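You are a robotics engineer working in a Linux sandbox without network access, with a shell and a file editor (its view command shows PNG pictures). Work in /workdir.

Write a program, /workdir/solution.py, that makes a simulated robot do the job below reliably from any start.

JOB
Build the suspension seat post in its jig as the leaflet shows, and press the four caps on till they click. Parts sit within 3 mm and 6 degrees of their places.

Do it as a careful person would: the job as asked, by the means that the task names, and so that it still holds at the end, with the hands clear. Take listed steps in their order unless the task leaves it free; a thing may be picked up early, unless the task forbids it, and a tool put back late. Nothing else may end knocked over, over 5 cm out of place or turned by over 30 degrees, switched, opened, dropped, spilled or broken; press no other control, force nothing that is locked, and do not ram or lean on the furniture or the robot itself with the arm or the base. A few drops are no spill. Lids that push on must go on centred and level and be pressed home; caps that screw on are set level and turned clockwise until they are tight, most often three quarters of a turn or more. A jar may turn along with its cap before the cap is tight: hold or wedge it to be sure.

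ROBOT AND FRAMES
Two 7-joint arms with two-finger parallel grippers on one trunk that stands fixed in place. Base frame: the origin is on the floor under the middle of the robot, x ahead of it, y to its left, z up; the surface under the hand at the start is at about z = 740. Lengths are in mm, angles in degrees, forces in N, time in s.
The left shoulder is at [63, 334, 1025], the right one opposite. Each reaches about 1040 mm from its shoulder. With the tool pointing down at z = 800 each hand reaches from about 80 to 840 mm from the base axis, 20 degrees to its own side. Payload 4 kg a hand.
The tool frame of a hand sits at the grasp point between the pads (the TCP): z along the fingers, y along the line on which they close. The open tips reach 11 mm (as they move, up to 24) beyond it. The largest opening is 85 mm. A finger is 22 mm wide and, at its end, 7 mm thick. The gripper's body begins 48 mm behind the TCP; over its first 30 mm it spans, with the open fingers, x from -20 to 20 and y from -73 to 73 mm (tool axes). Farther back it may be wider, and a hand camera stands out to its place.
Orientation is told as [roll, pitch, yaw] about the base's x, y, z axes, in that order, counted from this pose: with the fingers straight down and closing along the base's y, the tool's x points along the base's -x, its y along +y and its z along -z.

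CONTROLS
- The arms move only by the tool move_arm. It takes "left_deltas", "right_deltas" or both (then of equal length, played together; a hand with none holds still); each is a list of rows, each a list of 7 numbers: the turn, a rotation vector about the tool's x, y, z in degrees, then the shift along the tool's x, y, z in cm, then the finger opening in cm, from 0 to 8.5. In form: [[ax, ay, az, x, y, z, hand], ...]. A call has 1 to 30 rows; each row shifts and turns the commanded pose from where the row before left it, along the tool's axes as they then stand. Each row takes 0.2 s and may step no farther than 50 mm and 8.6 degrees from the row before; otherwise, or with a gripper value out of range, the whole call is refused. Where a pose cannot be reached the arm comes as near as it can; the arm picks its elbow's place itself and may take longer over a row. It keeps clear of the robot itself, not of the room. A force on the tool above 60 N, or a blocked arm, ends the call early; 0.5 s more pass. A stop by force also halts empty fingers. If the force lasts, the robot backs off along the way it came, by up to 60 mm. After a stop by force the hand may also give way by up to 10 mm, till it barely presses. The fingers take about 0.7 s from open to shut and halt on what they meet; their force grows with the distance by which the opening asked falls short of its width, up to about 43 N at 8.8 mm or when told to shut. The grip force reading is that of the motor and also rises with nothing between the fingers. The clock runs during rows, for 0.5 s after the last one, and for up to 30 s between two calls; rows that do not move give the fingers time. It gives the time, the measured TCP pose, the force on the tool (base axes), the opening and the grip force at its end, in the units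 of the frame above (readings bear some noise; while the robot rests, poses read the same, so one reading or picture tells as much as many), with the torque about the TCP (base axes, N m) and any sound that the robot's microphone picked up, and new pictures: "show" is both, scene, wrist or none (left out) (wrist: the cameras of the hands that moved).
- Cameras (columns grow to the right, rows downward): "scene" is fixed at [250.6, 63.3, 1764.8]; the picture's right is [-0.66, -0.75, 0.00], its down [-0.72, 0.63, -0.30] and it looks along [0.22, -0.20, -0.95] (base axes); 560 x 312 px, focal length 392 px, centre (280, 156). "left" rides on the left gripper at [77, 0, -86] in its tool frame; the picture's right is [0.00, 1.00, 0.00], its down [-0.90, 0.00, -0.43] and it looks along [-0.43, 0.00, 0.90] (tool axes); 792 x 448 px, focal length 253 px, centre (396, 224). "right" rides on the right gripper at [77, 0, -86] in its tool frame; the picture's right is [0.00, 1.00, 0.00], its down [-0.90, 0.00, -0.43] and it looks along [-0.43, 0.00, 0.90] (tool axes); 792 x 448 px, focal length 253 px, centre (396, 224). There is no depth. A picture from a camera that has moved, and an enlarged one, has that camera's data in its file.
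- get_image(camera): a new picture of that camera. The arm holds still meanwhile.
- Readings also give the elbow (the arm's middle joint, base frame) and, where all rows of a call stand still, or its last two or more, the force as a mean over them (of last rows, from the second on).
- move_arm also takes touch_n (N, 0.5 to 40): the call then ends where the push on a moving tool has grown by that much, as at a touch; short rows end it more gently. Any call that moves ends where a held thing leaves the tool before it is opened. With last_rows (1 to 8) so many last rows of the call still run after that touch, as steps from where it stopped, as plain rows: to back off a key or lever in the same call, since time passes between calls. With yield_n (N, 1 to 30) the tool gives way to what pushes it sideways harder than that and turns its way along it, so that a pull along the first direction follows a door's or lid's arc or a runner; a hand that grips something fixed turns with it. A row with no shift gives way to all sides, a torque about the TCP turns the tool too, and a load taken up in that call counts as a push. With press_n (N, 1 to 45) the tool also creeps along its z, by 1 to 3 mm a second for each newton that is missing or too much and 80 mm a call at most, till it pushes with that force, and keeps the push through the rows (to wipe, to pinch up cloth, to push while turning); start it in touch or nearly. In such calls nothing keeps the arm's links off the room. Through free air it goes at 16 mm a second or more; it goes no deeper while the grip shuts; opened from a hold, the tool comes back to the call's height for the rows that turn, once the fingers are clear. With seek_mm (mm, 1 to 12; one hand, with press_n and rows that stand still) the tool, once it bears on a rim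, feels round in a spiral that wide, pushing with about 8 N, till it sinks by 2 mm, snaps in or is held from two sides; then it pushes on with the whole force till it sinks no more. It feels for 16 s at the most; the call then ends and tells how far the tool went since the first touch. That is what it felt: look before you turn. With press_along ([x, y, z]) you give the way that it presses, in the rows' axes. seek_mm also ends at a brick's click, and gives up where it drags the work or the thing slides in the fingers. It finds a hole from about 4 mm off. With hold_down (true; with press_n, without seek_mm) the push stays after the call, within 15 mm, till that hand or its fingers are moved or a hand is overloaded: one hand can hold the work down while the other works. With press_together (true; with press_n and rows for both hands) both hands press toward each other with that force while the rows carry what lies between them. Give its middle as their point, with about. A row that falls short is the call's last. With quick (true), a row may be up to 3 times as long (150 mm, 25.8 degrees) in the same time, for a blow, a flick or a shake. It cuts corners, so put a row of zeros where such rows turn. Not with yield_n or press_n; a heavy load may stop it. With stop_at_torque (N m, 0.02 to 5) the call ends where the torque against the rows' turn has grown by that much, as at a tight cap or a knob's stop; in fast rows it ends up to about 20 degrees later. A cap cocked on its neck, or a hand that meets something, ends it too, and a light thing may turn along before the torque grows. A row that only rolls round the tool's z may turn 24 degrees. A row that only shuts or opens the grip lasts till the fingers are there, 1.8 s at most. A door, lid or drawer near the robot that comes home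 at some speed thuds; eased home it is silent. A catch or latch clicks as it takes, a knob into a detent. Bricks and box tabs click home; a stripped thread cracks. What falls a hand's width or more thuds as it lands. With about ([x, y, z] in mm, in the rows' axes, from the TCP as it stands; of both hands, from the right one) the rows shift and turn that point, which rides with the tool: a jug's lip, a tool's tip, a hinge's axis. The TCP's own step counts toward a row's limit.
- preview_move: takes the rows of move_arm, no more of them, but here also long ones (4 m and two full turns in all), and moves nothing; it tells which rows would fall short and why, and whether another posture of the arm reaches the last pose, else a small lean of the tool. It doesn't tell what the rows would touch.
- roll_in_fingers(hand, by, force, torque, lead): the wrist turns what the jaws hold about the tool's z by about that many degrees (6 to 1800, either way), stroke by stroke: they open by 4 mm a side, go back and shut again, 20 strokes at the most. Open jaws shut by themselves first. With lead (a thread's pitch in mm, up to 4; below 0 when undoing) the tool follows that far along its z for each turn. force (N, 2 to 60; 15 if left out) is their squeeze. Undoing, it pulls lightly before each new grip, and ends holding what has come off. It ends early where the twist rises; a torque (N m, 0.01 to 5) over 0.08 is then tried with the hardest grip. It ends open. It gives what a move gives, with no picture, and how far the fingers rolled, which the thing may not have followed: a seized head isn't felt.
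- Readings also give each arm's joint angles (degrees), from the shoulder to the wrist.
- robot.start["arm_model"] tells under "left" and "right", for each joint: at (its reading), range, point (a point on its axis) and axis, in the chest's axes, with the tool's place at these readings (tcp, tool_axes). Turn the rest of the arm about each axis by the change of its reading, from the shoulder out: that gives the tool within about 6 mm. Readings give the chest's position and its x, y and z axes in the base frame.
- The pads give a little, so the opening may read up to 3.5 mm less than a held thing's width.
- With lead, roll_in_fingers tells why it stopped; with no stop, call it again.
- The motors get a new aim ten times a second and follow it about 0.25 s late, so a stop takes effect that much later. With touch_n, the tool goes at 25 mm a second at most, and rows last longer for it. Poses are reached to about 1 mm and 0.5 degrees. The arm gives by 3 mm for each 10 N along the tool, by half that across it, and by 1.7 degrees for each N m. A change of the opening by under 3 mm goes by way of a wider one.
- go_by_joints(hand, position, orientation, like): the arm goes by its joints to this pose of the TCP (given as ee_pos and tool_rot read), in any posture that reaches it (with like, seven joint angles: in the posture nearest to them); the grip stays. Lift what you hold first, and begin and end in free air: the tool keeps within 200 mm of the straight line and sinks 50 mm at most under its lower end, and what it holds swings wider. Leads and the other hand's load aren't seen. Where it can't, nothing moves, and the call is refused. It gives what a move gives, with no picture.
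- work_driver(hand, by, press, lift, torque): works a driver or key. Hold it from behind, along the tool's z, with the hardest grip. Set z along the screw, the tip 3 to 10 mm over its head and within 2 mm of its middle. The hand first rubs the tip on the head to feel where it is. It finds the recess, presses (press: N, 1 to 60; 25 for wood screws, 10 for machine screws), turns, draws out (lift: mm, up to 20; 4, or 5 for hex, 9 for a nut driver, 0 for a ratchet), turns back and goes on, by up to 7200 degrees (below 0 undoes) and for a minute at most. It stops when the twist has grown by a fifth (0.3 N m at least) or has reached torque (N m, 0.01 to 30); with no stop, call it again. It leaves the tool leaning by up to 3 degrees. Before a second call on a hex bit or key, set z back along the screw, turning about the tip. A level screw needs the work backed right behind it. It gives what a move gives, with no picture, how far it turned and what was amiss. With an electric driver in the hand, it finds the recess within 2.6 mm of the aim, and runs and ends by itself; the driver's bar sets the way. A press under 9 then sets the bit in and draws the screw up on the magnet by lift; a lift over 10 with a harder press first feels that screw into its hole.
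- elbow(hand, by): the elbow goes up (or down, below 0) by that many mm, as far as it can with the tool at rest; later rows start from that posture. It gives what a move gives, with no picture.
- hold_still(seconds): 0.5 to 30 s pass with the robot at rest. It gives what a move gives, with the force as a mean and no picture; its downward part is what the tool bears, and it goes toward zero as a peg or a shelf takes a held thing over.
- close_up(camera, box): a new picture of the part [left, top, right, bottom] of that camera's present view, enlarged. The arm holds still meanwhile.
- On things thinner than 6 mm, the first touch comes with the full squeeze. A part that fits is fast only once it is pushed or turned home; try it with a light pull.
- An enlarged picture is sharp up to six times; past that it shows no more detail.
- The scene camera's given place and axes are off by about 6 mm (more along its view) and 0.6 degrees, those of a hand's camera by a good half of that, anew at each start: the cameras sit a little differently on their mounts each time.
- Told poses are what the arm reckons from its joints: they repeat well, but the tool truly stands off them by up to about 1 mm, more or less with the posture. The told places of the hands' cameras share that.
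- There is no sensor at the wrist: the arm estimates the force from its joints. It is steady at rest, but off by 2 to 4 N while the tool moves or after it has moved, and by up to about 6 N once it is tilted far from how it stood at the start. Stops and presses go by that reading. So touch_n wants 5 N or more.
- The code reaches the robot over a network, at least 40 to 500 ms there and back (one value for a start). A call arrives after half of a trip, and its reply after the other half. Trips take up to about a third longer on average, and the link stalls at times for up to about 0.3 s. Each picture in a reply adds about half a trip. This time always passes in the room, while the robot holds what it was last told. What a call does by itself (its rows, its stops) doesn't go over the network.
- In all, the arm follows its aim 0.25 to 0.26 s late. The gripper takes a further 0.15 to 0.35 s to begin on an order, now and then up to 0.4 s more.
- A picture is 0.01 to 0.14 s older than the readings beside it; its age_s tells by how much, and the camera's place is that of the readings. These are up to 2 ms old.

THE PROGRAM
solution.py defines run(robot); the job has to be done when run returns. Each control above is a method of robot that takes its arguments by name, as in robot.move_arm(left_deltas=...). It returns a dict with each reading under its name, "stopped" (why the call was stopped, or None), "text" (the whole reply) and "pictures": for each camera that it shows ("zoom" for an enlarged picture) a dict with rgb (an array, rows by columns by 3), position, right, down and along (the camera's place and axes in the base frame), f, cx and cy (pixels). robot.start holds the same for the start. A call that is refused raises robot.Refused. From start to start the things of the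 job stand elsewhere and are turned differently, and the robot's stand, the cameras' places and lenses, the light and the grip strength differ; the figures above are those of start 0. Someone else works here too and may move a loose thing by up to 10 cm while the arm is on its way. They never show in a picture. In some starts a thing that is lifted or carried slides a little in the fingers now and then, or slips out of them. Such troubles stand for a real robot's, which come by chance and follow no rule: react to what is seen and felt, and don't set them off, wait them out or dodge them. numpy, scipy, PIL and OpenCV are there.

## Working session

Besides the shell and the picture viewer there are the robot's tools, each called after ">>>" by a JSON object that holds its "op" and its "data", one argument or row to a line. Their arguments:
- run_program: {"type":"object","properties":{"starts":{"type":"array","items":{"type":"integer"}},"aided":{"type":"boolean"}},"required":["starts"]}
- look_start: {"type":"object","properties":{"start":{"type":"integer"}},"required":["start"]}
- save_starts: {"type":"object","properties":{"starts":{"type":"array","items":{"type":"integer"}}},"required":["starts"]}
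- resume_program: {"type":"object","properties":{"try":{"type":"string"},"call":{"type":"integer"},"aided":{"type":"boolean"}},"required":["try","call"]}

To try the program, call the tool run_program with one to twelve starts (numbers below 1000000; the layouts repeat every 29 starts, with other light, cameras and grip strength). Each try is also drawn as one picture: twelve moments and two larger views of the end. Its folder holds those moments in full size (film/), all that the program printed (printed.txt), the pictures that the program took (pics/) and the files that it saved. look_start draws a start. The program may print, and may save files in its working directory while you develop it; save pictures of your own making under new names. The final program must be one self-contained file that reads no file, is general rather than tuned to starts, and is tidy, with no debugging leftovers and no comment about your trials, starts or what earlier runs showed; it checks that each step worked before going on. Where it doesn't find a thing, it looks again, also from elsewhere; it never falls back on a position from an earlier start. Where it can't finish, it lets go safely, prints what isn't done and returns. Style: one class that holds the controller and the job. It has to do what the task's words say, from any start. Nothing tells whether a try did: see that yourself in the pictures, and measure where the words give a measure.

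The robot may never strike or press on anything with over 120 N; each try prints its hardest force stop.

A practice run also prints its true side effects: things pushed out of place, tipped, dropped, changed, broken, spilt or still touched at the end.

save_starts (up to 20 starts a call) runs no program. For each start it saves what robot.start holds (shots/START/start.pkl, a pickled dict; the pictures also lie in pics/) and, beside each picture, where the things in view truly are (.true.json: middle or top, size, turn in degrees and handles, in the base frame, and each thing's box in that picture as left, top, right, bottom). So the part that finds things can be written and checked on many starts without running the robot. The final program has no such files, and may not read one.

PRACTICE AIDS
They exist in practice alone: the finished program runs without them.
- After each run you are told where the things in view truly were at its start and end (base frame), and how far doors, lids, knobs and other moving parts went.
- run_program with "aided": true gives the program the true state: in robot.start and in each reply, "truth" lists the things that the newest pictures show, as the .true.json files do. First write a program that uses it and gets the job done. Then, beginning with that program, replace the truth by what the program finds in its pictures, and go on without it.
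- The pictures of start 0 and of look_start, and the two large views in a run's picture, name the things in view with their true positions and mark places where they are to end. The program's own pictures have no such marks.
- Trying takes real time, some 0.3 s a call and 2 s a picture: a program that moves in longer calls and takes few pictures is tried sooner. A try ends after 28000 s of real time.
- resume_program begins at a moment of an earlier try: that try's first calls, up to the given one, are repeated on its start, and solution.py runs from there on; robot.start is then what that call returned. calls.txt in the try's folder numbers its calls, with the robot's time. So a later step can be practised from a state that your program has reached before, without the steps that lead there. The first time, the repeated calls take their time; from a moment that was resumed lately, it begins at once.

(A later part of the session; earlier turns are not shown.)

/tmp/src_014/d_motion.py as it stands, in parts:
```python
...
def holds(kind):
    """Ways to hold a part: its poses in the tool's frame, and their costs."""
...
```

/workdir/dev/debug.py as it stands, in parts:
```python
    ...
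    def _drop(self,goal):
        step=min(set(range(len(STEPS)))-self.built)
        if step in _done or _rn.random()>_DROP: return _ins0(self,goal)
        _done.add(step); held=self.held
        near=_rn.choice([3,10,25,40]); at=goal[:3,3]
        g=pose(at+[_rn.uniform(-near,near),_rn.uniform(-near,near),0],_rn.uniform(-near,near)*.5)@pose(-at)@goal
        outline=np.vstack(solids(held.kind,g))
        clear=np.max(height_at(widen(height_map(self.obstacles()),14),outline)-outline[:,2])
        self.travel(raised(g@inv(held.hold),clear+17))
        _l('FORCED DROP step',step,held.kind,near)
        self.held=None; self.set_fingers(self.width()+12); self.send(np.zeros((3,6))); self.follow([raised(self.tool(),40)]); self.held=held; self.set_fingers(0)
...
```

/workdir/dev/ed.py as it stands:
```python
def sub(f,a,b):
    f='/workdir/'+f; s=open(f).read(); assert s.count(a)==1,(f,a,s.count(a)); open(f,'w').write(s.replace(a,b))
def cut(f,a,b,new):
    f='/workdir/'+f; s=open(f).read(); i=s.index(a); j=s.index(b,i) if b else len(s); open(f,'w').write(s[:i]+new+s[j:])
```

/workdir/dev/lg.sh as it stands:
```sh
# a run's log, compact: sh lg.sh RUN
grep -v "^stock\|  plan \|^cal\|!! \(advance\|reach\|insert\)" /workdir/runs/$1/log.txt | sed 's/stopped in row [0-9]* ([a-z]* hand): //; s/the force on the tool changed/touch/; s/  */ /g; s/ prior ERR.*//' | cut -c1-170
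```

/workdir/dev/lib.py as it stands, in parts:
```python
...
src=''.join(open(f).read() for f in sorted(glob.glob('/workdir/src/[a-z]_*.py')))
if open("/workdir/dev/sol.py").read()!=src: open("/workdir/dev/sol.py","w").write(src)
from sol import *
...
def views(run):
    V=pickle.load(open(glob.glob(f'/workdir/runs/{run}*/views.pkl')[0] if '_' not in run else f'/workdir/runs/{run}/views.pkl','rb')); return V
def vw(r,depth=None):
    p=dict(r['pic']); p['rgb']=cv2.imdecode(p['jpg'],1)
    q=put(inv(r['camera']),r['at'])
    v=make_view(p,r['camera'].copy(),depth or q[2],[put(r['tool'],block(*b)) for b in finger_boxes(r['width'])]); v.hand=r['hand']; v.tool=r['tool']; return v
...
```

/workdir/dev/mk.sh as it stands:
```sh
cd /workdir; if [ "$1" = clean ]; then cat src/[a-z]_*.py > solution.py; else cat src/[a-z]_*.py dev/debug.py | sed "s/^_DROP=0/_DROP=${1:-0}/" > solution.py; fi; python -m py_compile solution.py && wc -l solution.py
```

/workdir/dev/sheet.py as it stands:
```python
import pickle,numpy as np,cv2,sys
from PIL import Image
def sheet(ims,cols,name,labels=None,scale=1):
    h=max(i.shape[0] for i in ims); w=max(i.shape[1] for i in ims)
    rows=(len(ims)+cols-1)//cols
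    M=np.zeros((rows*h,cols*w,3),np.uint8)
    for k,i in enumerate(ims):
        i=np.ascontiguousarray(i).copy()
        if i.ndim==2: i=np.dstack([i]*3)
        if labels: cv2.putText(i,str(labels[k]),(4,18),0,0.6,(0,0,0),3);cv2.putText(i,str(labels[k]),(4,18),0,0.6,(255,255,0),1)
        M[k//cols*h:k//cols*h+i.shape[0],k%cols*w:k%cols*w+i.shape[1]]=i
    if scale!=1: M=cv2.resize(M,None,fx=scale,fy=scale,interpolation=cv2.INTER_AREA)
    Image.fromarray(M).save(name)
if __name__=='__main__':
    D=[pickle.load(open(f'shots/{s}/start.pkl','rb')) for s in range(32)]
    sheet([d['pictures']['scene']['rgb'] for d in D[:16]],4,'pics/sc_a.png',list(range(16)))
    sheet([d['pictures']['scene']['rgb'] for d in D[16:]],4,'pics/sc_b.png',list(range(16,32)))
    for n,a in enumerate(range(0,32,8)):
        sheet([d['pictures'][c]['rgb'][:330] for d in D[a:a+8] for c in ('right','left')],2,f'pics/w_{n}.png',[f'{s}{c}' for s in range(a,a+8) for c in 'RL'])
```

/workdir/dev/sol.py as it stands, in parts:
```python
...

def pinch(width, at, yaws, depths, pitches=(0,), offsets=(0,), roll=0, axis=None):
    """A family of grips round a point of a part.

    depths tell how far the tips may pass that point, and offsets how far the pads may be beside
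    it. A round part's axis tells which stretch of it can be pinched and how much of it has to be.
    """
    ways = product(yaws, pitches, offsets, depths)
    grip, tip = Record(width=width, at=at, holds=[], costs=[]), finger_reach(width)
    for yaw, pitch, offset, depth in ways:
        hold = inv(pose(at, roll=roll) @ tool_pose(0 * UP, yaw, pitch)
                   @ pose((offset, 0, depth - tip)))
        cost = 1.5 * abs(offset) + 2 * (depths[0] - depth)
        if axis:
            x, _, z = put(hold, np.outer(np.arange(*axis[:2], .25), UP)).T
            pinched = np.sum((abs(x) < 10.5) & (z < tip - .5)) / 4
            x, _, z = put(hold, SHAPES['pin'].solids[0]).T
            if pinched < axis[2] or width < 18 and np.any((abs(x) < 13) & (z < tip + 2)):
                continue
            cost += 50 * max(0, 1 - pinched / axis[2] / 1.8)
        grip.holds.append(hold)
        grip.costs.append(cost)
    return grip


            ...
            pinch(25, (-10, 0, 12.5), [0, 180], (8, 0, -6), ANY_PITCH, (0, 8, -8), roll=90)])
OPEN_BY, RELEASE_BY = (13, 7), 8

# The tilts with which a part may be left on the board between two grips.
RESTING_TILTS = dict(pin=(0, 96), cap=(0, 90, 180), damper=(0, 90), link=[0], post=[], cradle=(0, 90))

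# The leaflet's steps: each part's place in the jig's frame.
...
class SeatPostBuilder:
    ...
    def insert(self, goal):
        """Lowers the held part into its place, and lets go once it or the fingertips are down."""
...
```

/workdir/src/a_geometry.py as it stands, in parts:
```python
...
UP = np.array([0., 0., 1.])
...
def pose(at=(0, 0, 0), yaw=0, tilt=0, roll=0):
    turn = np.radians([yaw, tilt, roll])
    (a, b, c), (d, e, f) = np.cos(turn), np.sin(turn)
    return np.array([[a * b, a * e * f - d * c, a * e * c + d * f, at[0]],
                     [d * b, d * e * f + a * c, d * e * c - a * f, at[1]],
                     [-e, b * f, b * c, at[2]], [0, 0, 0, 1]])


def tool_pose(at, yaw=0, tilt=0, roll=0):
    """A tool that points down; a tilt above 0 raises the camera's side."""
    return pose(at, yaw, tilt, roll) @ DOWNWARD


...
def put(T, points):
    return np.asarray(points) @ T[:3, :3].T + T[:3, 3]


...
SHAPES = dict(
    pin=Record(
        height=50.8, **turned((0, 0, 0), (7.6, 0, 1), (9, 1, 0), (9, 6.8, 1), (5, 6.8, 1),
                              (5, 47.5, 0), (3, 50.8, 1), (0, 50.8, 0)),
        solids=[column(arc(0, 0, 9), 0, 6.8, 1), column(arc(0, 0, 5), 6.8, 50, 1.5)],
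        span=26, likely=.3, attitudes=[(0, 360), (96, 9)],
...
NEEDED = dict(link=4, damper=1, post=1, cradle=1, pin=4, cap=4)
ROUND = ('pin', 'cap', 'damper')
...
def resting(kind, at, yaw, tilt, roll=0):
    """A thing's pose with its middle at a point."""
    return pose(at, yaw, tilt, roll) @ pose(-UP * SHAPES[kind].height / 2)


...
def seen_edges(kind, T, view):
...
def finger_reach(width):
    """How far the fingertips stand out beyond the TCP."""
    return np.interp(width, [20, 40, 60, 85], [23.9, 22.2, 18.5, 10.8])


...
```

```bash
cd /workdir; cat > /tmp/e6.py <<'EOF'
import sys; sys.path.insert(0,'/workdir/dev')
from ed import *
G,V,S,M,J=['src/%s.py'%n for n in ('a_geometry','b_vision','c_search','d_motion','e_job')]
cut(M,"def pinch(","OPEN_BY, RELEASE_BY",'''def pinch(kind, width, at, yaws, depths, pitches=(0,), offsets=(0,), roll=0, axis=None):
    """A family of grips round a point of a part: its poses in the tool's frame, and their costs.

    depths tell how far the tips may pass that point, and offsets how far the pads may be beside
    it. A round part's axis tells which stretch of it can be pinched and how much of it has to be.
    """
    grip, tip = Record(kind=kind, width=width, at=at, holds=[], costs=[]), finger_reach(width)
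    body = np.vstack(SHAPES[kind].solids)
    for yaw, pitch, offset, depth in product(yaws, pitches, offsets, depths):
        tool = pose(at, roll=roll) @ tool_pose(0 * UP, yaw, pitch) @ pose((offset, 0, depth - tip))
        cost = 1.5 * abs(offset) + 2 * (depths[0] - depth)
        x, y, z = put(inv(tool), body).T
        if np.any((abs(x) < 12.5) & (z < tip + 2) & (abs(y) > width / 2 + .5)):
            continue
        if axis:
            x, _, z = put(inv(tool), np.outer(np.arange(*axis[:2], .25), UP)).T
            pinched = np.sum((abs(x) < 10.5) & (z < tip - .5)) / 4
            if pinched < axis[2]:
                continue
            cost += 50 * max(0, 1 - pinched / axis[2] / 1.8)
        grip.holds.append(inv(tool))
        grip.costs.append(cost)
    return grip


ANY_PITCH, OFFSETS = range(-180, 180, 6), (0, 2.5, -2.5, 5, -5, 8, -8)
# A part is fitted with the first of its grips; the others serve to turn it over.
GRIPS = [pinch('pin', 10, (0, 0, 32), [0], (7, 4, 1, -2), ANY_PITCH, OFFSETS, axis=(10, 47, 7)),
         pinch('cap', 18, (0, 0, 6.3), [0], (3.6, 2, .5, -1), ANY_PITCH, OFFSETS,
               axis=(.5, 10.8, 4)),
         pinch('damper', 38, (0, 0, 12.2), [0], (4, 0, -4), ANY_PITCH, OFFSETS, axis=(3, 22, 8)),
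         pinch('link', 20, (0, 0, 2.5), (90, -90), (1.7, .5), offsets=OFFSETS),
         pinch('post', 27.2, (0, 85, 12.5), [90], [8]),
         pinch('cradle', 39, (-7.5, -18, 18), (90, -90), (7, 2), (0, 20, -20, 40, -40)),
         pinch('cradle', 71.6, (0, 0, 12.5), (0, 180), (4, 0, -3), ANY_PITCH),
         pinch('cradle', 25, (-10, 0, 12.5), (0, 180), (8, 0, -6), ANY_PITCH, (0, 8, -8), roll=90)]
GRIPS = {kind: [grip for grip in GRIPS if grip.kind == kind] for kind in NEEDED}
''')
sub(M,"RESTING_TILTS = dict(pin=(0, 96), cap=(0, 90, 180), damper=(0, 90), link=[0], post=[], cradle=(0, 90))","RESTING_TILTS = dict(pin=(0, 96), cap=(0, 90, 180), damper=(0, 90), link=[0], post=[],\n                     cradle=(0, 90, 180))")
EOF
python /tmp/e6.py; cd dev; python t2.py; python - <<'EOF'
from lib import *
print({k:[len(g.holds) for g in v] for k,v in GRIPS.items()})
import glob
ns={}; exec(''.join(open(f).read() for f in sorted(glob.glob('/tmp/src_014/[a-z]_*.py'))),ns)
print({k:len(ns['holds'](k)[0]) for k in NEEDED})
V=views('014_start11'); v=vw(V[20])
for k in ROUND:
  for t in (0,40,90,170):
    T=resting(k,V[20]['at'],30,t); print(k,len(seen_edges(k,T,v)),len(ns['seen_edges'](k,T,v)),end='; ')
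EOF
```

```text
0.6035884195350326 [448.83 -68.9  769.74] [ -87.51   18.22 -179.98] 12.541354894638062
left 71.6 205 True [-87.53 -17.78   0.02] [-120.   54.    0.] [ 50.49  90.   180.  ] 0.6 s
left 71.6 120 True [-120.  -48.    0.] [-120.   42.   -0.] [60. -0.  0.] 0.3 s
left 39 7 False [150.  -0.  -0.] [-179.77   -0.     -0.  ] [90.23 -0.    0.  ] 0.2 s
0.6642163528900109 [432.64  16.46 787.99] [-143.19   77.99  150.48] 17.736023664474487
left 25 269 True [154.67 -11.78  10.66] [180.  -6.   0.] [ 82.58  90.   -15.89] 1.3 s
left 71.6 119 True [-90. -54.   0.] [180.  36.  -0.] [-0.  0. -0.] 0.3 s
left 39 9 False [90.  0.  0.] [179.98   0.     0.  ] [89.98  0.   -0.  ] 0.1 s
(0, 90) 0 [(25, 219, 90), (71.6, 119, 0), (39, 26, 0)]
(0, 90) 100 [(25, 226, 90), (71.6, 135, 0), (39, 14, 0)]
(0, -90) 0 [(39, 129, 0), (39, 26, 0)]
(0, -90) 100 [(39, 129, 0), (39, 28, 0)]
(90, 0) 0 [(71.6, 161, 90), (71.6, 121, 0), (39, 7, 0)]
(90, 0) 100 [(25, 162, 90), (71.6, 120, 0), (39, 7, 0)]
(-90, 0) 0 [(71.6, 135, 0), (39, 35, 0)]
(-90, 0) 100 [(71.6, 166, 0), (39, 9, 0)]
(180, 0) 0 [(71.6, 259, 180), (71.6, 211, 90), (71.6, 120, 0), (39, 7, 0)]
(180, 0) 100 ['none']
(0, 80) 0 [(25, 235, 90), (71.6, 144, 0), (39, 7, 0)]
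(0, 80) 100 [(25, 231, 90), (71.6, 119, 0), (39, 26, 0)]
(0, -80) 0 [(39, 124, 0), (39, 26, 0)]
(0, -80) 100 [(39, 124, 0), (39, 28, 0)]
(90, 15) 0 [(71.6, 161, 0), (39, 14, 0)]
(90, 15) 100 [(25, 161, 90), (71.6, 119, 0), (39, 26, 0)]
{'link': [28], 'damper': [690], 'post': [1], 'cradle': [14, 360, 1080], 'pin': [1048], 'cap': [1313]}
{'link': 14, 'damper': 690, 'post': 1, 'cradle': 2, 'pin': 1006, 'cap': 1313}
pin 108 108; pin 120 120; pin 127 127; pin 111 111; cap 49 49; cap 51 51; cap 50 50; cap 97 97; damper 204 204; damper 201 201; damper 174 174; damper 210 210; 
```

```bash
cd /workdir; python - <<'EOF'
import sys; sys.path.insert(0,'/workdir/dev')
from ed import *
sub('src/d_motion.py',"(7, 2), (0, 20, -20, 40, -40)),","(7, 2), range(-180, 180, 20)),")
sub('dev/debug.py',"_rn.random()>_DROP:","_rn.random()>(1 if step==7 else _DROP):")
sub('dev/debug.py',"near=_rn.choice([3,10,25,40])","near=_rn.choice([4,10,20,30,50])")
EOF
sh dev/mk.sh 0.25
```

```text
1711 solution.py
```

>>> {"op": "run_program", "data": {
  "starts": [0,7,10,13,15,17],
  "aided": true
}}

```text
start 0: the program ran to its end; ended at 1139 s after 470 calls; force stops 0; side effects: none; picture: runs/016_start0/film.png
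truly, at the start (base frame, mm): pivot pin middle [466.0, -269.0, 777.0], turned 50.0 degrees; red link middle [435.0, -375.0, 763.0], turned -90.0 degrees; pivot pin middle [436.0, -465.0, 777.0], turned 46.0 degrees; red link middle [480.0, -375.0, 763.0], turned -90.0 degrees; pivot pin middle [621.0, -413.0, 765.0], turned -112.0 degrees; red link middle [525.0, -375.0, 763.0], turned -90.0 degrees; pivot pin middle [624.0, -266.0, 765.0], turned 65.0 degrees; red link middle [570.0, -375.0, 763.0], turned -90.0 degrees; seat post middle [530.0, -25.0, 773.0], turned -90.0 degrees; saddle cradle middle [530.0, -240.0, 773.0], turned 90.0 degrees; rubber damper middle [505.0, 224.0, 758.0], turned 168.0 degrees; pin cap middle [451.0, 283.0, 746.0], turned 173.0 degrees; pin cap middle [622.0, 240.0, 746.0], turned -2.0 degrees; pin cap middle [651.0, 112.0, 746.0], turned -87.0 degrees; pin cap middle [635.0, -53.0, 746.0], turned -110.0 degrees; post jig middle [380.0, -82.0, 768.0], turned -90.0 degrees
truly, at the end (base frame, mm): pivot pin middle [390.0, -140.0, 784.0], turned 35.0 degrees; red link middle [357.0, -172.0, 769.0], turned -65.0 degrees; pivot pin middle [342.0, -140.0, 784.0], turned 106.0 degrees; red link middle [357.0, -171.0, 799.0], turned -65.0 degrees; pivot pin middle [419.0, -204.0, 784.0], turned -83.0 degrees; red link middle [405.0, -173.0, 799.0], turned -65.0 degrees; pivot pin middle [372.0, -204.0, 784.0], turned 80.0 degrees; red link middle [404.0, -172.0, 769.0], turned -65.0 degrees; seat post middle [366.0, -24.0, 784.0], turned -90.0 degrees; saddle cradle middle [395.0, -211.0, 784.0], turned 89.0 degrees; rubber damper middle [380.0, -172.0, 783.0], turned 164.0 degrees; pin cap middle [372.0, -204.0, 808.0], turned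 -157.0 degrees; pin cap middle [419.0, -204.0, 808.0], turned -78.0 degrees; pin cap middle [390.0, -140.0, 808.0], turned -161.0 degrees; pin cap middle [342.0, -140.0, 808.0], turned -125.0 degrees
Step 5: the link slipped out of the fingers.
Step 8: the cradle slipped out of the fingers.
Step 10: the link slipped out of the fingers.
The seat post is built and its four caps are on.

start 7: the program ran to its end; ended at 1500 s after 590 calls; force stops 0; side effects: none; picture: runs/016_start7/film.png
truly, at the start (base frame, mm): pivot pin middle [568.0, -372.0, 765.0], turned 105.0 degrees; red link middle [385.0, -325.0, 763.0], turned -90.0 degrees; pivot pin middle [332.0, -344.0, 777.0], turned 177.0 degrees; red link middle [430.0, -325.0, 763.0], turned -90.0 degrees; pivot pin middle [347.0, -414.0, 777.0], turned 147.0 degrees; red link middle [475.0, -325.0, 763.0], turned -90.0 degrees; pivot pin middle [493.0, -419.0, 777.0], turned 112.0 degrees; red link middle [520.0, -325.0, 763.0], turned -90.0 degrees; seat post middle [480.0, 25.0, 773.0], turned -90.0 degrees; saddle cradle middle [480.0, -190.0, 773.0], turned 90.0 degrees; rubber damper middle [549.0, -58.0, 764.0], turned 2.0 degrees; pin cap middle [365.0, 237.0, 758.0], turned 66.0 degrees; pin cap middle [382.0, 283.0, 746.0], turned -89.0 degrees; pin cap middle [343.0, 313.0, 746.0], turned -141.0 degrees; pin cap middle [538.0, 299.0, 746.0], turned -145.0 degrees; post leaflet middle [734.0, -23.0, 873.0], turned -90.0 degrees
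truly, at the end (base frame, mm): pivot pin middle [339.0, -90.0, 784.0], turned 159.0 degrees; red link middle [385.0, -325.0, 763.0], turned -90.0 degrees; pivot pin middle [291.0, -90.0, 784.0], turned -139.0 degrees; red link middle [430.0, -325.0, 763.0], turned -90.0 degrees; pivot pin middle [207.0, -112.0, 53.0], turned 145.0 degrees; red link middle [475.0, -325.0, 763.0], turned -90.0 degrees; pivot pin middle [321.0, -154.0, 784.0], turned 122.0 degrees; red link middle [520.0, -325.0, 763.0], turned -90.0 degrees; seat post middle [480.0, 25.0, 773.0], turned -90.0 degrees; saddle cradle middle [480.0, -190.0, 773.0], turned 90.0 degrees; rubber damper middle [549.0, -58.0, 764.0], turned 2.0 degrees; pin cap middle [365.0, 237.0, 758.0], turned 66.0 degrees; pin cap middle [382.0, 283.0, 746.0], turned -89.0 degrees; pin cap middle [343.0, 313.0, 746.0], turned -141.0 degrees; pin cap middle [538.0, 299.0, 746.0], turned -145.0 degrees
Step 1: the pin slipped out of the fingers.
Step 2: the pin slipped out of the fingers.
Step 3: the pin slipped out of the fingers.
Step 4: no loose pin is to be found.
Step 4: no loose pin is to be found.
Step 4: no loose pin is to be found.
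Not finished: the pin could not be fitted. Still to be fitted: pin, link, link, post, cradle, damper, link, link, cap, cap, cap, cap.

start 10: the program ran to its end; ended at 874 s after 378 calls; force stops 0; side effects: none; picture: runs/016_start10/film.png
truly, at the start (base frame, mm): pivot pin middle [318.0, -165.0, 777.0], turned 22.0 degrees; red link middle [435.0, -275.0, 763.0], turned -90.0 degrees; pivot pin middle [430.0, -170.0, 777.0], turned -118.0 degrees; red link middle [480.0, -275.0, 763.0], turned -90.0 degrees; pivot pin middle [609.0, -80.0, 765.0], turned 61.0 degrees; red link middle [525.0, -275.0, 763.0], turned -90.0 degrees; pivot pin middle [563.0, -191.0, 777.0], turned -56.0 degrees; red link middle [570.0, -275.0, 763.0], turned -90.0 degrees; seat post middle [530.0, 75.0, 773.0], turned -90.0 degrees; saddle cradle middle [530.0, -140.0, 773.0], turned 90.0 degrees; rubber damper middle [612.0, 202.0, 759.0], turned 103.0 degrees; pin cap middle [531.0, 357.0, 746.0], turned -26.0 degrees; pin cap middle [281.0, 217.0, 758.0], turned -96.0 degrees; pin cap middle [476.0, 345.0, 746.0], turned 158.0 degrees; pin cap middle [272.0, 393.0, 746.0], turned -128.0 degrees; post jig middle [380.0, 18.0, 768.0], turned -90.0 degrees
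truly, at the end (base frame, mm): red link middle [404.0, -72.0, 769.0], turned -64.0 degrees; pivot pin middle [342.0, -40.0, 784.0], turned -117.0 degrees; red link middle [357.0, -72.0, 769.0], turned -65.0 degrees; pivot pin middle [372.0, -104.0, 784.0], turned 35.0 degrees; red link middle [404.0, -71.0, 799.0], turned -64.0 degrees; pivot pin middle [419.0, -104.0, 784.0], turned -55.0 degrees; red link middle [357.0, -72.0, 799.0], turned -65.0 degrees; seat post middle [366.0, 75.0, 784.0], turned -90.0 degrees; saddle cradle middle [396.0, -111.0, 784.0], turned 91.0 degrees; rubber damper middle [381.0, -72.0, 783.0], turned 15.0 degrees; pin cap middle [372.0, -104.0, 808.0], turned -86.0 degrees; pin cap middle [419.0, -104.0, 808.0], turned -124.0 degrees; pin cap middle [389.0, -40.0, 808.0], turned 112.0 degrees
Step 3: the pin slipped out of the fingers.
Step 8: the cradle slipped out of the fingers.
The seat post is built and its four caps are on.

start 13: the program ran to its end; ended at 1094 s after 451 calls; force stops 0; side effects: none; picture: runs/016_start13/film.png
truly, at the start (base frame, mm): pivot pin middle [348.0, -159.0, 777.0], turned -2.0 degrees; red link middle [485.0, -375.0, 763.0], turned -90.0 degrees; pivot pin middle [504.0, -448.0, 777.0], turned -42.0 degrees; red link middle [530.0, -375.0, 763.0], turned -90.0 degrees; pivot pin middle [449.0, -413.0, 777.0], turned -77.0 degrees; red link middle [575.0, -375.0, 763.0], turned -90.0 degrees; pivot pin middle [416.0, -449.0, 777.0], turned -3.0 degrees; red link middle [620.0, -375.0, 763.0], turned -90.0 degrees; seat post middle [580.0, -25.0, 773.0], turned -90.0 degrees; saddle cradle middle [580.0, -240.0, 773.0], turned 90.0 degrees; rubber damper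 middle [569.0, 239.0, 752.0], turned -173.0 degrees; pin cap middle [452.0, 261.0, 746.0], turned -82.0 degrees; pin cap middle [673.0, 94.0, 746.0], turned -20.0 degrees; pin cap middle [327.0, 224.0, 746.0], turned 88.0 degrees; pin cap middle [406.0, 278.0, 746.0], turned 76.0 degrees; post jig middle [430.0, -82.0, 768.0], turned -90.0 degrees
truly, at the end (base frame, mm): pivot pin middle [440.0, -140.0, 784.0], turned -1.0 degrees; red link middle [406.0, -172.0, 769.0], turned -65.0 degrees; pivot pin middle [470.0, -204.0, 784.0], turned -26.0 degrees; red link middle [454.0, -172.0, 769.0], turned -65.0 degrees; pivot pin middle [422.0, -204.0, 784.0], turned -46.0 degrees; red link middle [454.0, -172.0, 799.0], turned -65.0 degrees; pivot pin middle [392.0, -140.0, 784.0], turned 45.0 degrees; red link middle [407.0, -172.0, 799.0], turned -65.0 degrees; seat post middle [416.0, -25.0, 784.0], turned -90.0 degrees; saddle cradle middle [446.0, -210.0, 784.0], turned 90.0 degrees; rubber damper middle [431.0, -172.0, 783.0], turned -173.0 degrees; pin cap middle [422.0, -204.0, 808.0], turned -100.0 degrees; pin cap middle [470.0, -204.0, 808.0], turned 99.0 degrees; pin cap middle [440.0, -140.0, 808.0], turned 73.0 degrees; pin cap middle [392.0, -140.0, 808.0], turned 46.0 degrees
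Step 1: the pin slipped out of the fingers.
Step 4: the pin slipped out of the fingers.
Step 8: the cradle slipped out of the fingers.
Step 11: the link slipped out of the fingers.
Step 14: the cap slipped out of the fingers.
The seat post is built and its four caps are on.

start 15: the program ran to its end; ended at 1059 s after 490 calls; force stops 0; side effects: none; picture: runs/016_start15/film.png
truly, at the start (base frame, mm): pivot pin middle [662.0, -148.0, 765.0], turned -19.0 degrees; red link middle [485.0, -275.0, 763.0], turned -90.0 degrees; pivot pin middle [519.0, -161.0, 777.0], turned 39.0 degrees; red link middle [530.0, -275.0, 763.0], turned -90.0 degrees; pivot pin middle [395.0, -309.0, 777.0], turned 107.0 degrees; red link middle [575.0, -275.0, 763.0], turned -90.0 degrees; pivot pin middle [664.0, -96.0, 765.0], turned 161.0 degrees; red link middle [620.0, -275.0, 763.0], turned -90.0 degrees; seat post middle [580.0, 75.0, 773.0], turned -90.0 degrees; saddle cradle middle [580.0, -140.0, 773.0], turned 90.0 degrees; rubber damper middle [666.0, 304.0, 758.0], turned -93.0 degrees; pin cap middle [339.0, 197.0, 758.0], turned 114.0 degrees; pin cap middle [417.0, 297.0, 758.0], turned -27.0 degrees; pin cap middle [686.0, -12.0, 746.0], turned -54.0 degrees; pin cap middle [336.0, 117.0, 758.0], turned 159.0 degrees; post jig middle [430.0, 18.0, 768.0], turned -90.0 degrees
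truly, at the end (base frame, mm): pivot pin middle [440.0, -40.0, 784.0], turned -4.0 degrees; red link middle [407.0, -71.0, 769.0], turned 115.0 degrees; pivot pin middle [469.0, -103.0, 784.0], turned 54.0 degrees; red link middle [407.0, -71.0, 799.0], turned -65.0 degrees; red link middle [455.0, -71.0, 799.0], turned -65.0 degrees; pivot pin middle [422.0, -103.0, 784.0], turned 176.0 degrees; red link middle [455.0, -71.0, 769.0], turned 115.0 degrees; seat post middle [416.0, 76.0, 784.0], turned -90.0 degrees; saddle cradle middle [446.0, -110.0, 784.0], turned 90.0 degrees; rubber damper middle [431.0, -72.0, 783.0], turned -130.0 degrees; pin cap middle [469.0, -103.0, 808.0], turned 69.0 degrees; pin cap middle [392.0, -40.0, 808.0], turned -42.0 degrees; pin cap middle [422.0, -103.0, 808.0], turned -11.0 degrees; pin cap middle [440.0, -40.0, 808.0], turned 168.0 degrees
Step 5: the link slipped out of the fingers.
Step 6: the link slipped out of the fingers.
Step 8: the cradle slipped out of the fingers.
Step 9: the damper slipped out of the fingers.
Step 13: the cap slipped out of the fingers.
Step 13: the arm was stopped: stopped in row 2 (right hand): the held thing left the tool; the commanded pose is now the measured one.
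Step 13: the cap slipped out of the fingers.
The seat post is built and its four caps are on.

start 17: the program ran to its end; ended at 1839 s after 729 calls; force stops 0; side effects: none; picture: runs/016_start17/film.png
truly, at the start (base frame, mm): pivot pin middle [467.0, -211.0, 777.0], turned -111.0 degrees; red link middle [435.0, -325.0, 763.0], turned -90.0 degrees; pivot pin middle [283.0, -86.0, 777.0], turned -65.0 degrees; red link middle [480.0, -325.0, 763.0], turned -90.0 degrees; pivot pin middle [464.0, -70.0, 777.0], turned 159.0 degrees; red link middle [525.0, -325.0, 763.0], turned -90.0 degrees; pivot pin middle [590.0, -244.0, 777.0], turned -10.0 degrees; red link middle [570.0, -325.0, 763.0], turned -90.0 degrees; seat post middle [530.0, 25.0, 773.0], turned -90.0 degrees; saddle cradle middle [530.0, -190.0, 773.0], turned 90.0 degrees; rubber damper middle [456.0, 287.0, 752.0], turned 94.0 degrees; pin cap middle [341.0, 161.0, 758.0], turned -33.0 degrees; pin cap middle [349.0, 298.0, 746.0], turned -81.0 degrees; pin cap middle [297.0, 89.0, 758.0], turned 178.0 degrees; pin cap middle [560.0, 221.0, 758.0], turned -70.0 degrees; post jig middle [380.0, -32.0, 768.0], turned -90.0 degrees
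truly, at the end (base frame, mm): pivot pin middle [419.0, -154.0, 784.0], turned -90.0 degrees; red link middle [355.0, -122.0, 769.0], turned -65.0 degrees; pivot pin middle [389.0, -90.0, 784.0], turned -40.0 degrees; red link middle [404.0, -122.0, 769.0], turned -64.0 degrees; pivot pin middle [341.0, -90.0, 784.0], turned 144.0 degrees; red link middle [356.0, -122.0, 799.0], turned -65.0 degrees; pivot pin middle [371.0, -154.0, 784.0], turned 17.0 degrees; red link middle [334.0, -132.0, 776.0], turned -66.0 degrees; seat post middle [365.0, 26.0, 784.0], turned -90.0 degrees; saddle cradle middle [395.0, -161.0, 784.0], turned 90.0 degrees; rubber damper middle [379.0, -122.0, 783.0], turned 96.0 degrees; pin cap middle [371.0, 207.0, 758.0], turned -33.0 degrees; pin cap middle [349.0, 298.0, 746.0], turned -81.0 degrees; pin cap middle [297.0, 89.0, 758.0], turned 178.0 degrees; pin cap middle [560.0, 221.0, 758.0], turned -70.0 degrees
Step 3: the pin does not go into its place.
Step 8: the cradle slipped out of the fingers.
Step 10: the link slipped out of the fingers.
Step 10: the link does not go into its place.
Step 10: the link does not go into its place.
Step 11: no loose link is to be found.
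Step 11: no loose link is to be found.
Step 11: no loose link is to be found.
Not finished: the link could not be fitted. Still to be fitted: link, cap, cap, cap, cap.
```

```bash
cd /workdir; ls -la --time-style=full-iso runs/015_*/log.txt runs/016_*/log.txt | awk '{print $7,$9}'; for r in 0 10 13 15; do echo == $r; sh dev/lg.sh 016_start$r | grep "FORCED\|stray\|REFUTED\|!!\|set_down" | cut -c1-130; done
```

```text
15:53:51.234731651 runs/015_start2/log.txt
18:06:00.026375578 runs/015_start3/log.txt
15:54:44.354729266 runs/015_start5/log.txt
18:01:40.694387224 runs/015_start6/log.txt
19:08:17.414207736 runs/016_start0/log.txt
19:01:05.874227116 runs/016_start10/log.txt
19:10:36.638201484 runs/016_start13/log.txt
19:07:06.022210942 runs/016_start15/log.txt
19:30:58.298146620 runs/016_start17/log.txt
19:24:16.006164687 runs/016_start7/log.txt
== 0
FORCED DROP step 4 link 20
 stray link pics [41, 42] 0.78 [ 325.2 -194.9 766.3] [24.4 0. 0.4] ERR [-0.7 0.1 0.3] tilt 0/0 cpu 1
FORCED DROP step 7 cradle 10
 stray cradle pics [56, 57] 0.77 [ 382.9 -267.9 782. ] [-95.4 22.2 177.7] ERR [ 0.4 -0.2 -0.6] tilt 158/159 cpu 9
 stray cradle pics [58, 59] 0.86 [ 383.1 -267.9 782. ] [-94.9 21.4 178.1] ERR [ 0.6 -0.3 -0.8] tilt 159/159 cpu 6
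 set_down 519.1 None
 REFUTED cap pic 62 0.26 [ 369.6 -232.1 774.9] [-94. 84.8 0. ] ERR [-265.9 -185.3 29. ] tilt 85/0
 REFUTED cap pic 66 0.10 [ 406.2 -234.4 774.9] [-91.6 84.6 0. ] ERR [-229. -187.7 29. ] tilt 85/0
 REFUTED cap pic 70 0.27 [ 387.2 -108.3 803.6] [179.9 76.5 0. ] ERR [-253.9 -55.3 58.5] tilt 76/0
 stray cradle pics [73, 74] 0.78 [562.1 -37.4 770.1] [-80.6 89.8 159.6] ERR [ 0.9 0.4 -1. ] tilt 90/90 cpu 5
 set_down 652.0 None
 stray cradle pics [76, 77] 0.88 [555. 156.2 752.3] [119.9 0.1 0. ] ERR [0.2 0.6 0.3] tilt 0/0 cpu 4
 REFUTED damper pic 81 0.00 [505.4 217.5 747.8] [91.9 29.5 0. ] ERR [ 52.2 -20.5 5.9] tilt 30/0
FORCED DROP step 9 link 50
 stray link pics [92, 93] 0.65 [ 384.5 -184.1 796.3] [18.1 0. -0. ] ERR [ 0.5 0.9 -0.7] tilt 0/0 cpu 1
 stray link pics [94, 95] 0.57 [ 384.5 -184.1 796.3] [17.9 -0. -0. ] ERR [ 0.5 0.9 -0.7] tilt 0/0 cpu 2
 REFUTED cap pic 99 0.28 [385.8 -90.7 803.9] [179.4 78.3 0. ] ERR [-255.4 -37.7 58.7] tilt 78/0
 set_down 1061.6 None
 set_down 1099.3 None
== 10
FORCED DROP step 2 pin 50
 stray pin pics [32, 33] 0.54 [ 333.1 -132.5 766.3] [-0. 0.1 0. ] ERR [0.1 0.5 0.2] tilt 0/0 cpu 2
 stray pin pics [36, 37] 0.56 [ 333.1 -132.5 766.3] [ 0.1 0.1 -0. ] ERR [0.1 0.5 0.2] tilt 0/0 cpu 2
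 stray pin pics [38, 39] 0.74 [ 333.4 -132.8 766.2] [0.1 0.2 0. ] ERR [0.5 0.2 0.1] tilt 0/0 cpu 2
FORCED DROP step 7 cradle 20
 stray cradle pics [59, 60] 0.81 [ 382.6 -174.9 780.6] [ -89.2 10.8 -179.9] ERR [-0.5 -0.2 -1. ] tilt 169/168 cpu 9
 stray cradle pics [61, 62] 0.86 [ 382.3 -175. 780.2] [-89.3 11.9 179.9] ERR [-0.9 -0.1 -1.2] tilt 168/168 cpu 6
 set_down 553.8 None
 stray cradle pics [64, 65] 0.70 [ 469.7 -376.6 770.9] [ -21.5 89.4 -141.2] ERR [ 0.5 0.3 -0.2] tilt 90/90 cpu 3
 set_down 595.9 None
 stray cradle pics [67, 68] 0.95 [440.7 233.2 752.3] [120.3 0.1 -0.1] ERR [1. 0.6 0.3] tilt 0/0 cpu 6
== 13
 stray pin pics [21, 22] 0.59 [ 348.6 -159.2 752.3] [ 0. -0. -0.1] ERR [ 0.6 -0.1 0.2] tilt 0/0 cpu 1
 stray pin pics [21, 22] 0.59 [ 348.6 -159.2 752.3] [ 0. -0. -0.1] ERR [ 0.6 -0.1 0.2] tilt 0/0 cpu 1
FORCED DROP step 3 pin 4
FORCED DROP step 7 cradle 20
 stray cradle pics [58, 59] 0.59 [ 493. -171. 781.4] [-178.5 47.3 90.4] ERR [0.2 0.6 0.6] tilt 90/90 cpu 14
 stray cradle pics [58, 59] 0.60 [ 493. -171. 781.3] [-178.6 47.3 90.4] ERR [0.2 0.6 0.5] tilt 90/90 cpu 13
 stray cradle pics [58, 59] 0.59 [ 493.1 -171. 781.2] [-178.5 47.4 90.4] ERR [0.2 0.6 0.4] tilt 90/90 cpu 13
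 stray cradle pics [58, 59] 0.60 [ 493. -171. 781.3] [-178.6 47.3 90.4] ERR [0.2 0.6 0.5] tilt 90/90 cpu 8
 REFUTED cap pic 61 0.35 [ 481.3 -144.2 774.8] [-179.7 80.9 0. ] ERR [-197.9 -238.3 29.3] tilt 81/180
 stray cradle pics [64, 65] 0.68 [ 492.9 -171.9 780.7] [-178.9 47.4 90.2] ERR [ 0.1 -0.3 -0. ] tilt 90/90 cpu 12
 REFUTED cap pic 67 0.29 [ 434.7 -101.6 805.2] [179.8 83.1 0. ] ERR [-244.5 -195.6 59.4] tilt 83/180
 stray cradle pics [70, 71] 0.71 [ 493.1 -171.6 781.1] [-178.6 47.6 90.2] ERR [0.2 0.1 0.3] tilt 90/90 cpu 5
 set_down 594.4 None
 stray cradle pics [73, 74] 0.72 [567.3 -38.8 771.1] [ 5.6 89.5 -114.5] ERR [ 1. -1. 0.1] tilt 90/90 cpu 5
 set_down 633.8 None
 stray cradle pics [76, 77] 0.91 [559. 157.5 752.7] [119.7 0.2 0.1] ERR [-0.8 -0.1 0.7] tilt 0/0 cpu 3
FORCED DROP step 13 cap 20
 stray cap pics [104, 105] 0.63 [ 438.7 -190.3 796.3] [-0. -0. -0.] ERR [ 0.7 -0.3 -0.9] tilt 0/0 cpu 1
 stray cap pics [106, 107] 0.48 [ 438.7 -190. 796.2] [ 0. -0. 0.] ERR [ 0.7 -0. -1. ] tilt 0/0 cpu 1
 set_down 1013.0 None
 set_down 1054.9 None
== 15
FORCED DROP step 4 link 4
 stray link pics [43, 44] 0.79 [381.9 -80.9 766.5] [26.5 -0.1 0.2] ERR [-0.1 0.1 0.5] tilt 0/180 cpu 1
FORCED DROP step 5 link 30
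 stray link pics [56, 57] 0.73 [465.1 -48.5 766.2] [26.5 -0.1 0.1] ERR [0.1 0.5 0.2] tilt 0/180 cpu 1
FORCED DROP step 7 cradle 50
 stray cradle pics [68, 69] 0.75 [457. -59.3 789.2] [121.3 -40.2 13.2] ERR [-0.9 0.2 0.8] tilt 42/42 cpu 14
 stray cradle pics [70, 71] 0.78 [457.1 -59.5 788.8] [121.7 -39.9 12.9] ERR [-0.8 0. 0.4] tilt 42/42 cpu 13
 set_down 519.2 None
 REFUTED cap pic 74 0.28 [434.4 -81.5 777.6] [-138.4 80. 0. ] ERR [ 93.7 -202.6 20.2] tilt 80/0
 REFUTED cap pic 78 0.34 [479. -59.9 774.9] [-46.7 85.7 0. ] ERR [-202.7 -52.5 28.9] tilt 86/180
 REFUTED cap pic 82 0.25 [436.7 5.7 804.1] [-179.7 79.6 0. ] ERR [ 94.5 -111.3 46.8] tilt 80/0
 stray cradle pics [85, 86] 0.94 [535.9 210.4 752.4] [-179.9 0.1 0.2] ERR [-1.6 -0.6 0.4] tilt 0/0 cpu 4
FORCED DROP step 8 damper 4
 stray damper pics [95, 96] 0.82 [433.4 -77.9 789.7] [ 92.2 27.6 -11.1] ERR [-1.2 -0.4 -0.2] tilt 30/30 cpu 1
 stray damper pics [97, 98] 0.70 [433.6 -78.2 790.1] [148.3 25.8 15.8] ERR [-1. -0.7 0.2] tilt 30/30 cpu 1
 set_down 729.4 None
 REFUTED cap pic 101 0.28 [437.9 -10.4 803.1] [179.5 74.2 0. ] ERR [ 95.9 -127.4 46.3] tilt 74/0
 !! search_near 892.7 the arm was stopped: the held thing left the tool; the commanded pose is now the measured one
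 !! choose 892.7 the arm was stopped: the held thing left the tool; the commanded pose is now the measured one
FORCED DROP step 12 cap 30
 stray cap pics [126, 127] 0.51 [422.4 -31. 797.5] [ 47.4 42. -28.9] ERR [-0.3 -0.3 -1.9] tilt 49/0 cpu 1
 stray cap pics [126, 127] 0.50 [422.1 -25.3 798.2] [ 1. 14.5 7.8] ERR [ 0.7 -0.1 0.7] tilt 16/0 cpu 1
 stray cap pics [126, 127] 0.48 [422.1 -25.3 797.9] [ 0.9 11.8 8.8] ERR [ 0.4 -0.3 0.5] tilt 15/0 cpu 1
 stray cap pics [126, 127] 0.54 [422.1 -25.6 798.4] [ 0.2 18.5 0.7] ERR [1. 0.3 0.8] tilt 18/0 cpu 1
 stray cap pics [128, 129] 0.52 [424. -25.5 797.9] [-179.7 6.8 -5.3] ERR [ 0.3 -0.1 0.7] tilt 9/0 cpu 1
```

```bash
cd /workdir; sh dev/lg.sh 016_start17 | awk '/DONE step 1 /{p=1} /DONE step 2/{p=0} /DONE step 8/{p=1} p' | grep -v "search_near\|search_fallen" | head -80 | cut -c1-150
```

```text
DONE step 1 pin 166.3 pic 23 0.74 ERR [ 0.6 -0.3 -0.1] tilt 0/0 cpu 76
 inspect pin pic 25 0.69 [ 589.7 -244.9 752. ] [51.4 -0. 0. ] ERR [-0.3 -0.9 -0.1] tilt 0/0
 mv 179.6 {'touch_n': 8} [585.4, -241.3, 799.6] F [0.3, -1.1, 1.2] w 22.4 
 took 181.1 9.9 [-9.8 0. 47.5] [180. 18. 180.]
 held pin pic 26 0.40 shift [ 0.3 -0.1 0. ] turn [ 0. -0. 0.] ERR [ 0.7 -0.8 4.2] tilt 0/0
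 mv 190.2 {'touch_n': 7} [365.7, -153.0, 811.0] F [-1.2, -0.3, 1.4] w 9.9 touch 
 mv 191.9 {'press_n': 16} [365.8, -153.5, 810.8] F [-2.3, 4.5, 14.9] w 9.9 
 held pin pic 27 0.40 shift [ 0. -0.1 0. ] turn [ 0. -0. 0.] ERR [ 0.3 -0.7 3.1] tilt 0/0
 mv 199.3 {'touch_n': 7} [365.8, -153.3, 811.1] F [-0.8, -0.7, 1.6] w 9.9 touch 
 mv 201.0 {'press_n': 16} [366.0, -153.6, 810.9] F [-1.7, 2.5, 14.3] w 9.9 
 held pin pic 28 0.37 shift [ 0. -0.1 0. ] turn [ 0. -0. 0.] ERR [ 0.1 -1.1 3.2] tilt 0/0
 mv 208.3 {'touch_n': 7} [365.7, -153.2, 811.0] F [1.9, -0.8, 0.7] w 9.9 touch 
 mv 210.0 {'press_n': 16} [366.0, -153.5, 810.8] F [-1.5, 5.0, 16.0] w 9.9 
 mv 226.9 {'press_n': 12, 'seek_mm': 4} [368.6, -152.9, 810.9] F [-2.2, -2.3, 6.7] w 9.9 ['the left tool went since the first touch: [2.8, 0.8, 0.0]']
 mv 235.3 {'touch_n': 6} [584.2, -241.8, 804.2] F [0.7, -0.8, 1.4] w 9.9 touch 
 set_down 238.8 None
 put_back 238.8 None
NOT step 2 pin 245.4 pic 30 0.23 ERR [-17.9 -63.7 -0.1] tilt 0/0 cpu 80
DONE step 0 pin 251.4 pic 32 0.58 ERR [ 0.6 -0.2 -0.1] tilt 0/0 cpu 80
DONE step 1 pin 257.0 pic 34 0.66 ERR [ 0.6 -0.3 -0.1] tilt 0/0 cpu 81
 stray pin pics [37, 38] 0.39 [ 371.6 -154. 767.4] [ -4.7 38. 169.7] ERR [ 14.9 -67.3 -36.8] tilt 141/0 cpu 1
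 stray pin pics [37, 38] 0.39 [ 370.4 -152.3 768.3] [ 45.3 32.4 172.3] ERR [ 22.3 -74.3 -37.4] tilt 147/0 cpu 2
 stray pin pics [37, 38] 0.39 [ 370.5 -152.4 768.3] [ 46.7 33.5 175.3] ERR [ 21.5 -74. -37.4] tilt 146/0 cpu 1
 stray pin pics [37, 38] 0.39 [ 370. -151.9 768.9] [ 59. 32.4 174.5] ERR [-23.9 -74.8 -37. ] tilt 147/0 cpu 1
 inspect pin pic 40 0.72 [ 585.2 -242.2 752.1] [-0. -0. 0.] ERR [-1.8 0.8 -0. ] tilt 0/0
 mv 343.5 {'touch_n': 8} [584.7, -243.0, 800.6] F [1.8, -0.3, 0.0] w 22.7 
 took 345.0 9.9 [ 0.8 0. 48.7] [180. -0. 180.]
 held pin pic 41 0.52 shift [ 0.3 -0.2 0. ] turn [ 0. -0. -0.] ERR [-0.8 -0.3 0.1] tilt 0/0
 mv 354.6 {'touch_n': 7} [369.3, -155.0, 808.0] F [-0.7, 0.0, 0.0] w 9.9 touch 
DONE step 8 damper 808.6 pic 84 0.80 ERR [ 0.4 -1. -0.2] tilt 0/0 cpu 324
 inspect link pic 85 0.85 [ 568.6 -324.5 761.3] [-0.2 0. -0.1] ERR [-1.4 0.5 0.3] tilt 0/0
 mv 829.6 {'touch_n': 8} [568.7, -324.6, 785.9] F [0.7, 0.4, -1.4] w 33.3 
 took 831.1 19.5 [ 0.1 0. 24.9] [-90. -0. 180.]
FORCED DROP step 9 link 4
NOT step 9 link 845.8 pic 87 0.28 ERR [ 1.6 0.7 -9. ] tilt 0/53 cpu 325
 stray link pics [90, 91] 0.44 [ 356.1 -126.1 803.4] [ 22.6 -39.3 2. ] ERR [ 1.7 -3.8 -2.2] tilt 39/53 cpu 1
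 stray link pics [90, 91] 0.43 [ 357.1 -129.1 802.4] [ 22.8 -39.2 1.7] ERR [ 2.7 -6.8 -3.2] tilt 39/53 cpu 1
 stray link pics [90, 91] 0.39 [ 341.2 -130.6 768.9] [ 23.8 -34.6 0.8] ERR [-16. -9.2 1.4] tilt 35/0 cpu 1
 inspect link pic 92 0.87 [ 523.4 -324.6 761.1] [-0.1 0. -0. ] ERR [-1.6 0.4 0.1] tilt 0/0
 mv 898.5 {'touch_n': 8} [522.8, -325.1, 785.6] F [-0.1, -1.3, -0.4] w 32.8 
 took 899.8 19.5 [ 0.7 0. 24.5] [-90. -0. 180.]
 held link pic 93 0.77 shift [-0.5 -0.2 -0. ] turn [ 0. -0. 0.2] ERR [-0.7 -0.8 -0.8] tilt 0/1
 mv 907.8 {'touch_n': 7} [355.4, -123.4, 835.0] F [-0.4, -0.2, 0.5] w 19.5 touch 
 mv 909.5 {'press_n': 10} [356.5, -122.5, 832.2] F [1.0, -2.0, 8.4] w 19.2 
 held link pic 94 0.78 shift [-0.3 0. -7.5] turn [ 0.1 -0.6 -0.3] ERR [-0.1 -1.2 -0.6] tilt 1/1
 mv 917.6 {'touch_n': 7} [355.6, -122.5, 832.7] F [0.9, 0.5, -0.5] w 19.2 touch 
 mv 919.3 {'press_n': 10} [356.4, -122.0, 830.0] F [1.2, -1.3, 9.3] w 19.2 
 held link pic 95 0.79 shift [ 0.1 0. -2.4] turn [ 0.1 -0.4 -0. ] ERR [-1. -0.4 -1.2] tilt 1/0
 mv 927.7 {'touch_n': 7} [355.0, -122.5, 830.0] F [1.0, -0.6, -1.0] w 19.2 touch 
 mv 929.4 {'press_n': 10} [355.7, -121.7, 827.7] F [1.3, -2.0, 8.6] w 19.2 
 mv 946.2 {'press_n': 12, 'seek_mm': 4} [350.9, -125.2, 826.7] F [3.7, 3.7, 4.7] w 19.2 ['the right tool went since the first touch: [-4.7, -3.8, -1.4
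 mv 954.7 {'touch_n': 6} [523.4, -324.6, 775.4] F [-1.3, 0.4, -0.5] w 19.2 the force on the tool change 
 set_down 958.2 None
 put_back 958.2 None
NOT step 9 link 965.2 pic 97 0.11 ERR [ 6.6 3.7 -8. ] tilt 0/90 cpu 358
 stray link pics [100, 101] 0.41 [ 354.3 -123.2 817. ] [ 23.4 -29.8 1.9] ERR [ 5.2 2.2 12.6] tilt 30/90 cpu 2
 inspect link pic 102 0.81 [ 524.3 -324.6 761.4] [-0.2 -0. 0.1] ERR [-0.7 0.4 0.4] tilt 0/0
 mv 1021.9 {'touch_n': 8} [524.5, -325.4, 785.9] F [-1.0, -0.8, -1.6] w 33.3 
 took 1023.2 19.5 [-0.7 0. 24.5] [-90. -0. 180.]
 held link pic 103 0.70 shift [ 0.6 -0.2 0. ] turn [-0. 0. 0.2] ERR [ 0.1 -1.2 0.5] tilt 0/0
 mv 1031.9 {'touch_n': 7} [356.7, -121.8, 839.5] F [-0.7, -0.9, -2.0] w 19.5 touch 
 mv 1033.6 {'press_n': 10} [357.1, -121.4, 839.0] F [-1.0, -1.3, 8.1] w 19.5 
 held link pic 104 0.68 shift [-0.3 -0.1 -0.1] turn [-0. -0.1 -0.2] ERR [-0.5 -0.1 -0.5] tilt 0/4
 mv 1041.0 {'touch_n': 7} [355.5, -122.3, 839.5] F [-1.6, -0.6, -0.3] w 19.5 touch 
 mv 1042.7 {'press_n': 10} [356.0, -121.8, 839.3] F [-1.1, -1.5, 10.0] w 19.5 
 held link pic 105 0.68 shift [-0. 0.1 -0.1] turn [-0. -0.1 0. ] ERR [-1.2 -0.5 -1.3] tilt 0/4
 mv 1050.2 {'touch_n': 7} [355.5, -122.3, 839.7] F [0.8, -0.1, -2.0] w 19.5 touch 
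 mv 1051.9 {'press_n': 10} [356.2, -121.6, 839.4] F [1.4, -2.3, 9.7] w 19.5 
 mv 1057.7 {'press_n': 12, 'seek_mm': 4} [358.1, -124.0, 833.8] F [0.8, -0.2, -0.4] w 19.5 it sank and bears again, or i ['the right tool went since t
 mv 1067.2 {'touch_n': 6} [524.8, -325.9, 785.5] F [-1.8, -1.8, -0.8] w 19.5 the force on the tool change 
 set_down 1071.5 None
 put_back 1071.5 None
NOT step 9 link 1078.5 pic 107 0.04 ERR [-0.4 -0.3 29. ] tilt 0/0 cpu 393
 inspect link pic 112 0.87 [ 523.7 -323.8 761.3] [-0.2 0. -0.1] ERR [-1.3 1.2 0.3] tilt 0/0
 mv 1135.5 {'touch_n': 8} [524.1, -324.3, 785.8] F [-0.9, -0.9, -1.7] w 33.6 
 took 1137.4 19.5 [ 0.6 0. 24.4] [-90. -0. 180.]
 held link pic 113 0.78 shift [-0.9 -0.2 0. ] turn [-0. 0.1 -0.1] ERR [-1. 0.3 -0.1] tilt 0/0
 mv 1145.9 {'touch_n': 7} [354.9, -122.2, 820.9] F [-0.9, -0.8, -2.0] w 19.5 touch 
DONE step 9 link 1149.0 pic 114 0.77 ERR [-1.4 -0.3 -1. ] tilt 0/0 cpu 429
 stray link pics [147, 148] 0.39 [ 342.3 -130. 776.7] [24.2 21. 0.2] ERR [9.1 2.4 2.5] tilt 21/90 cpu 1
```

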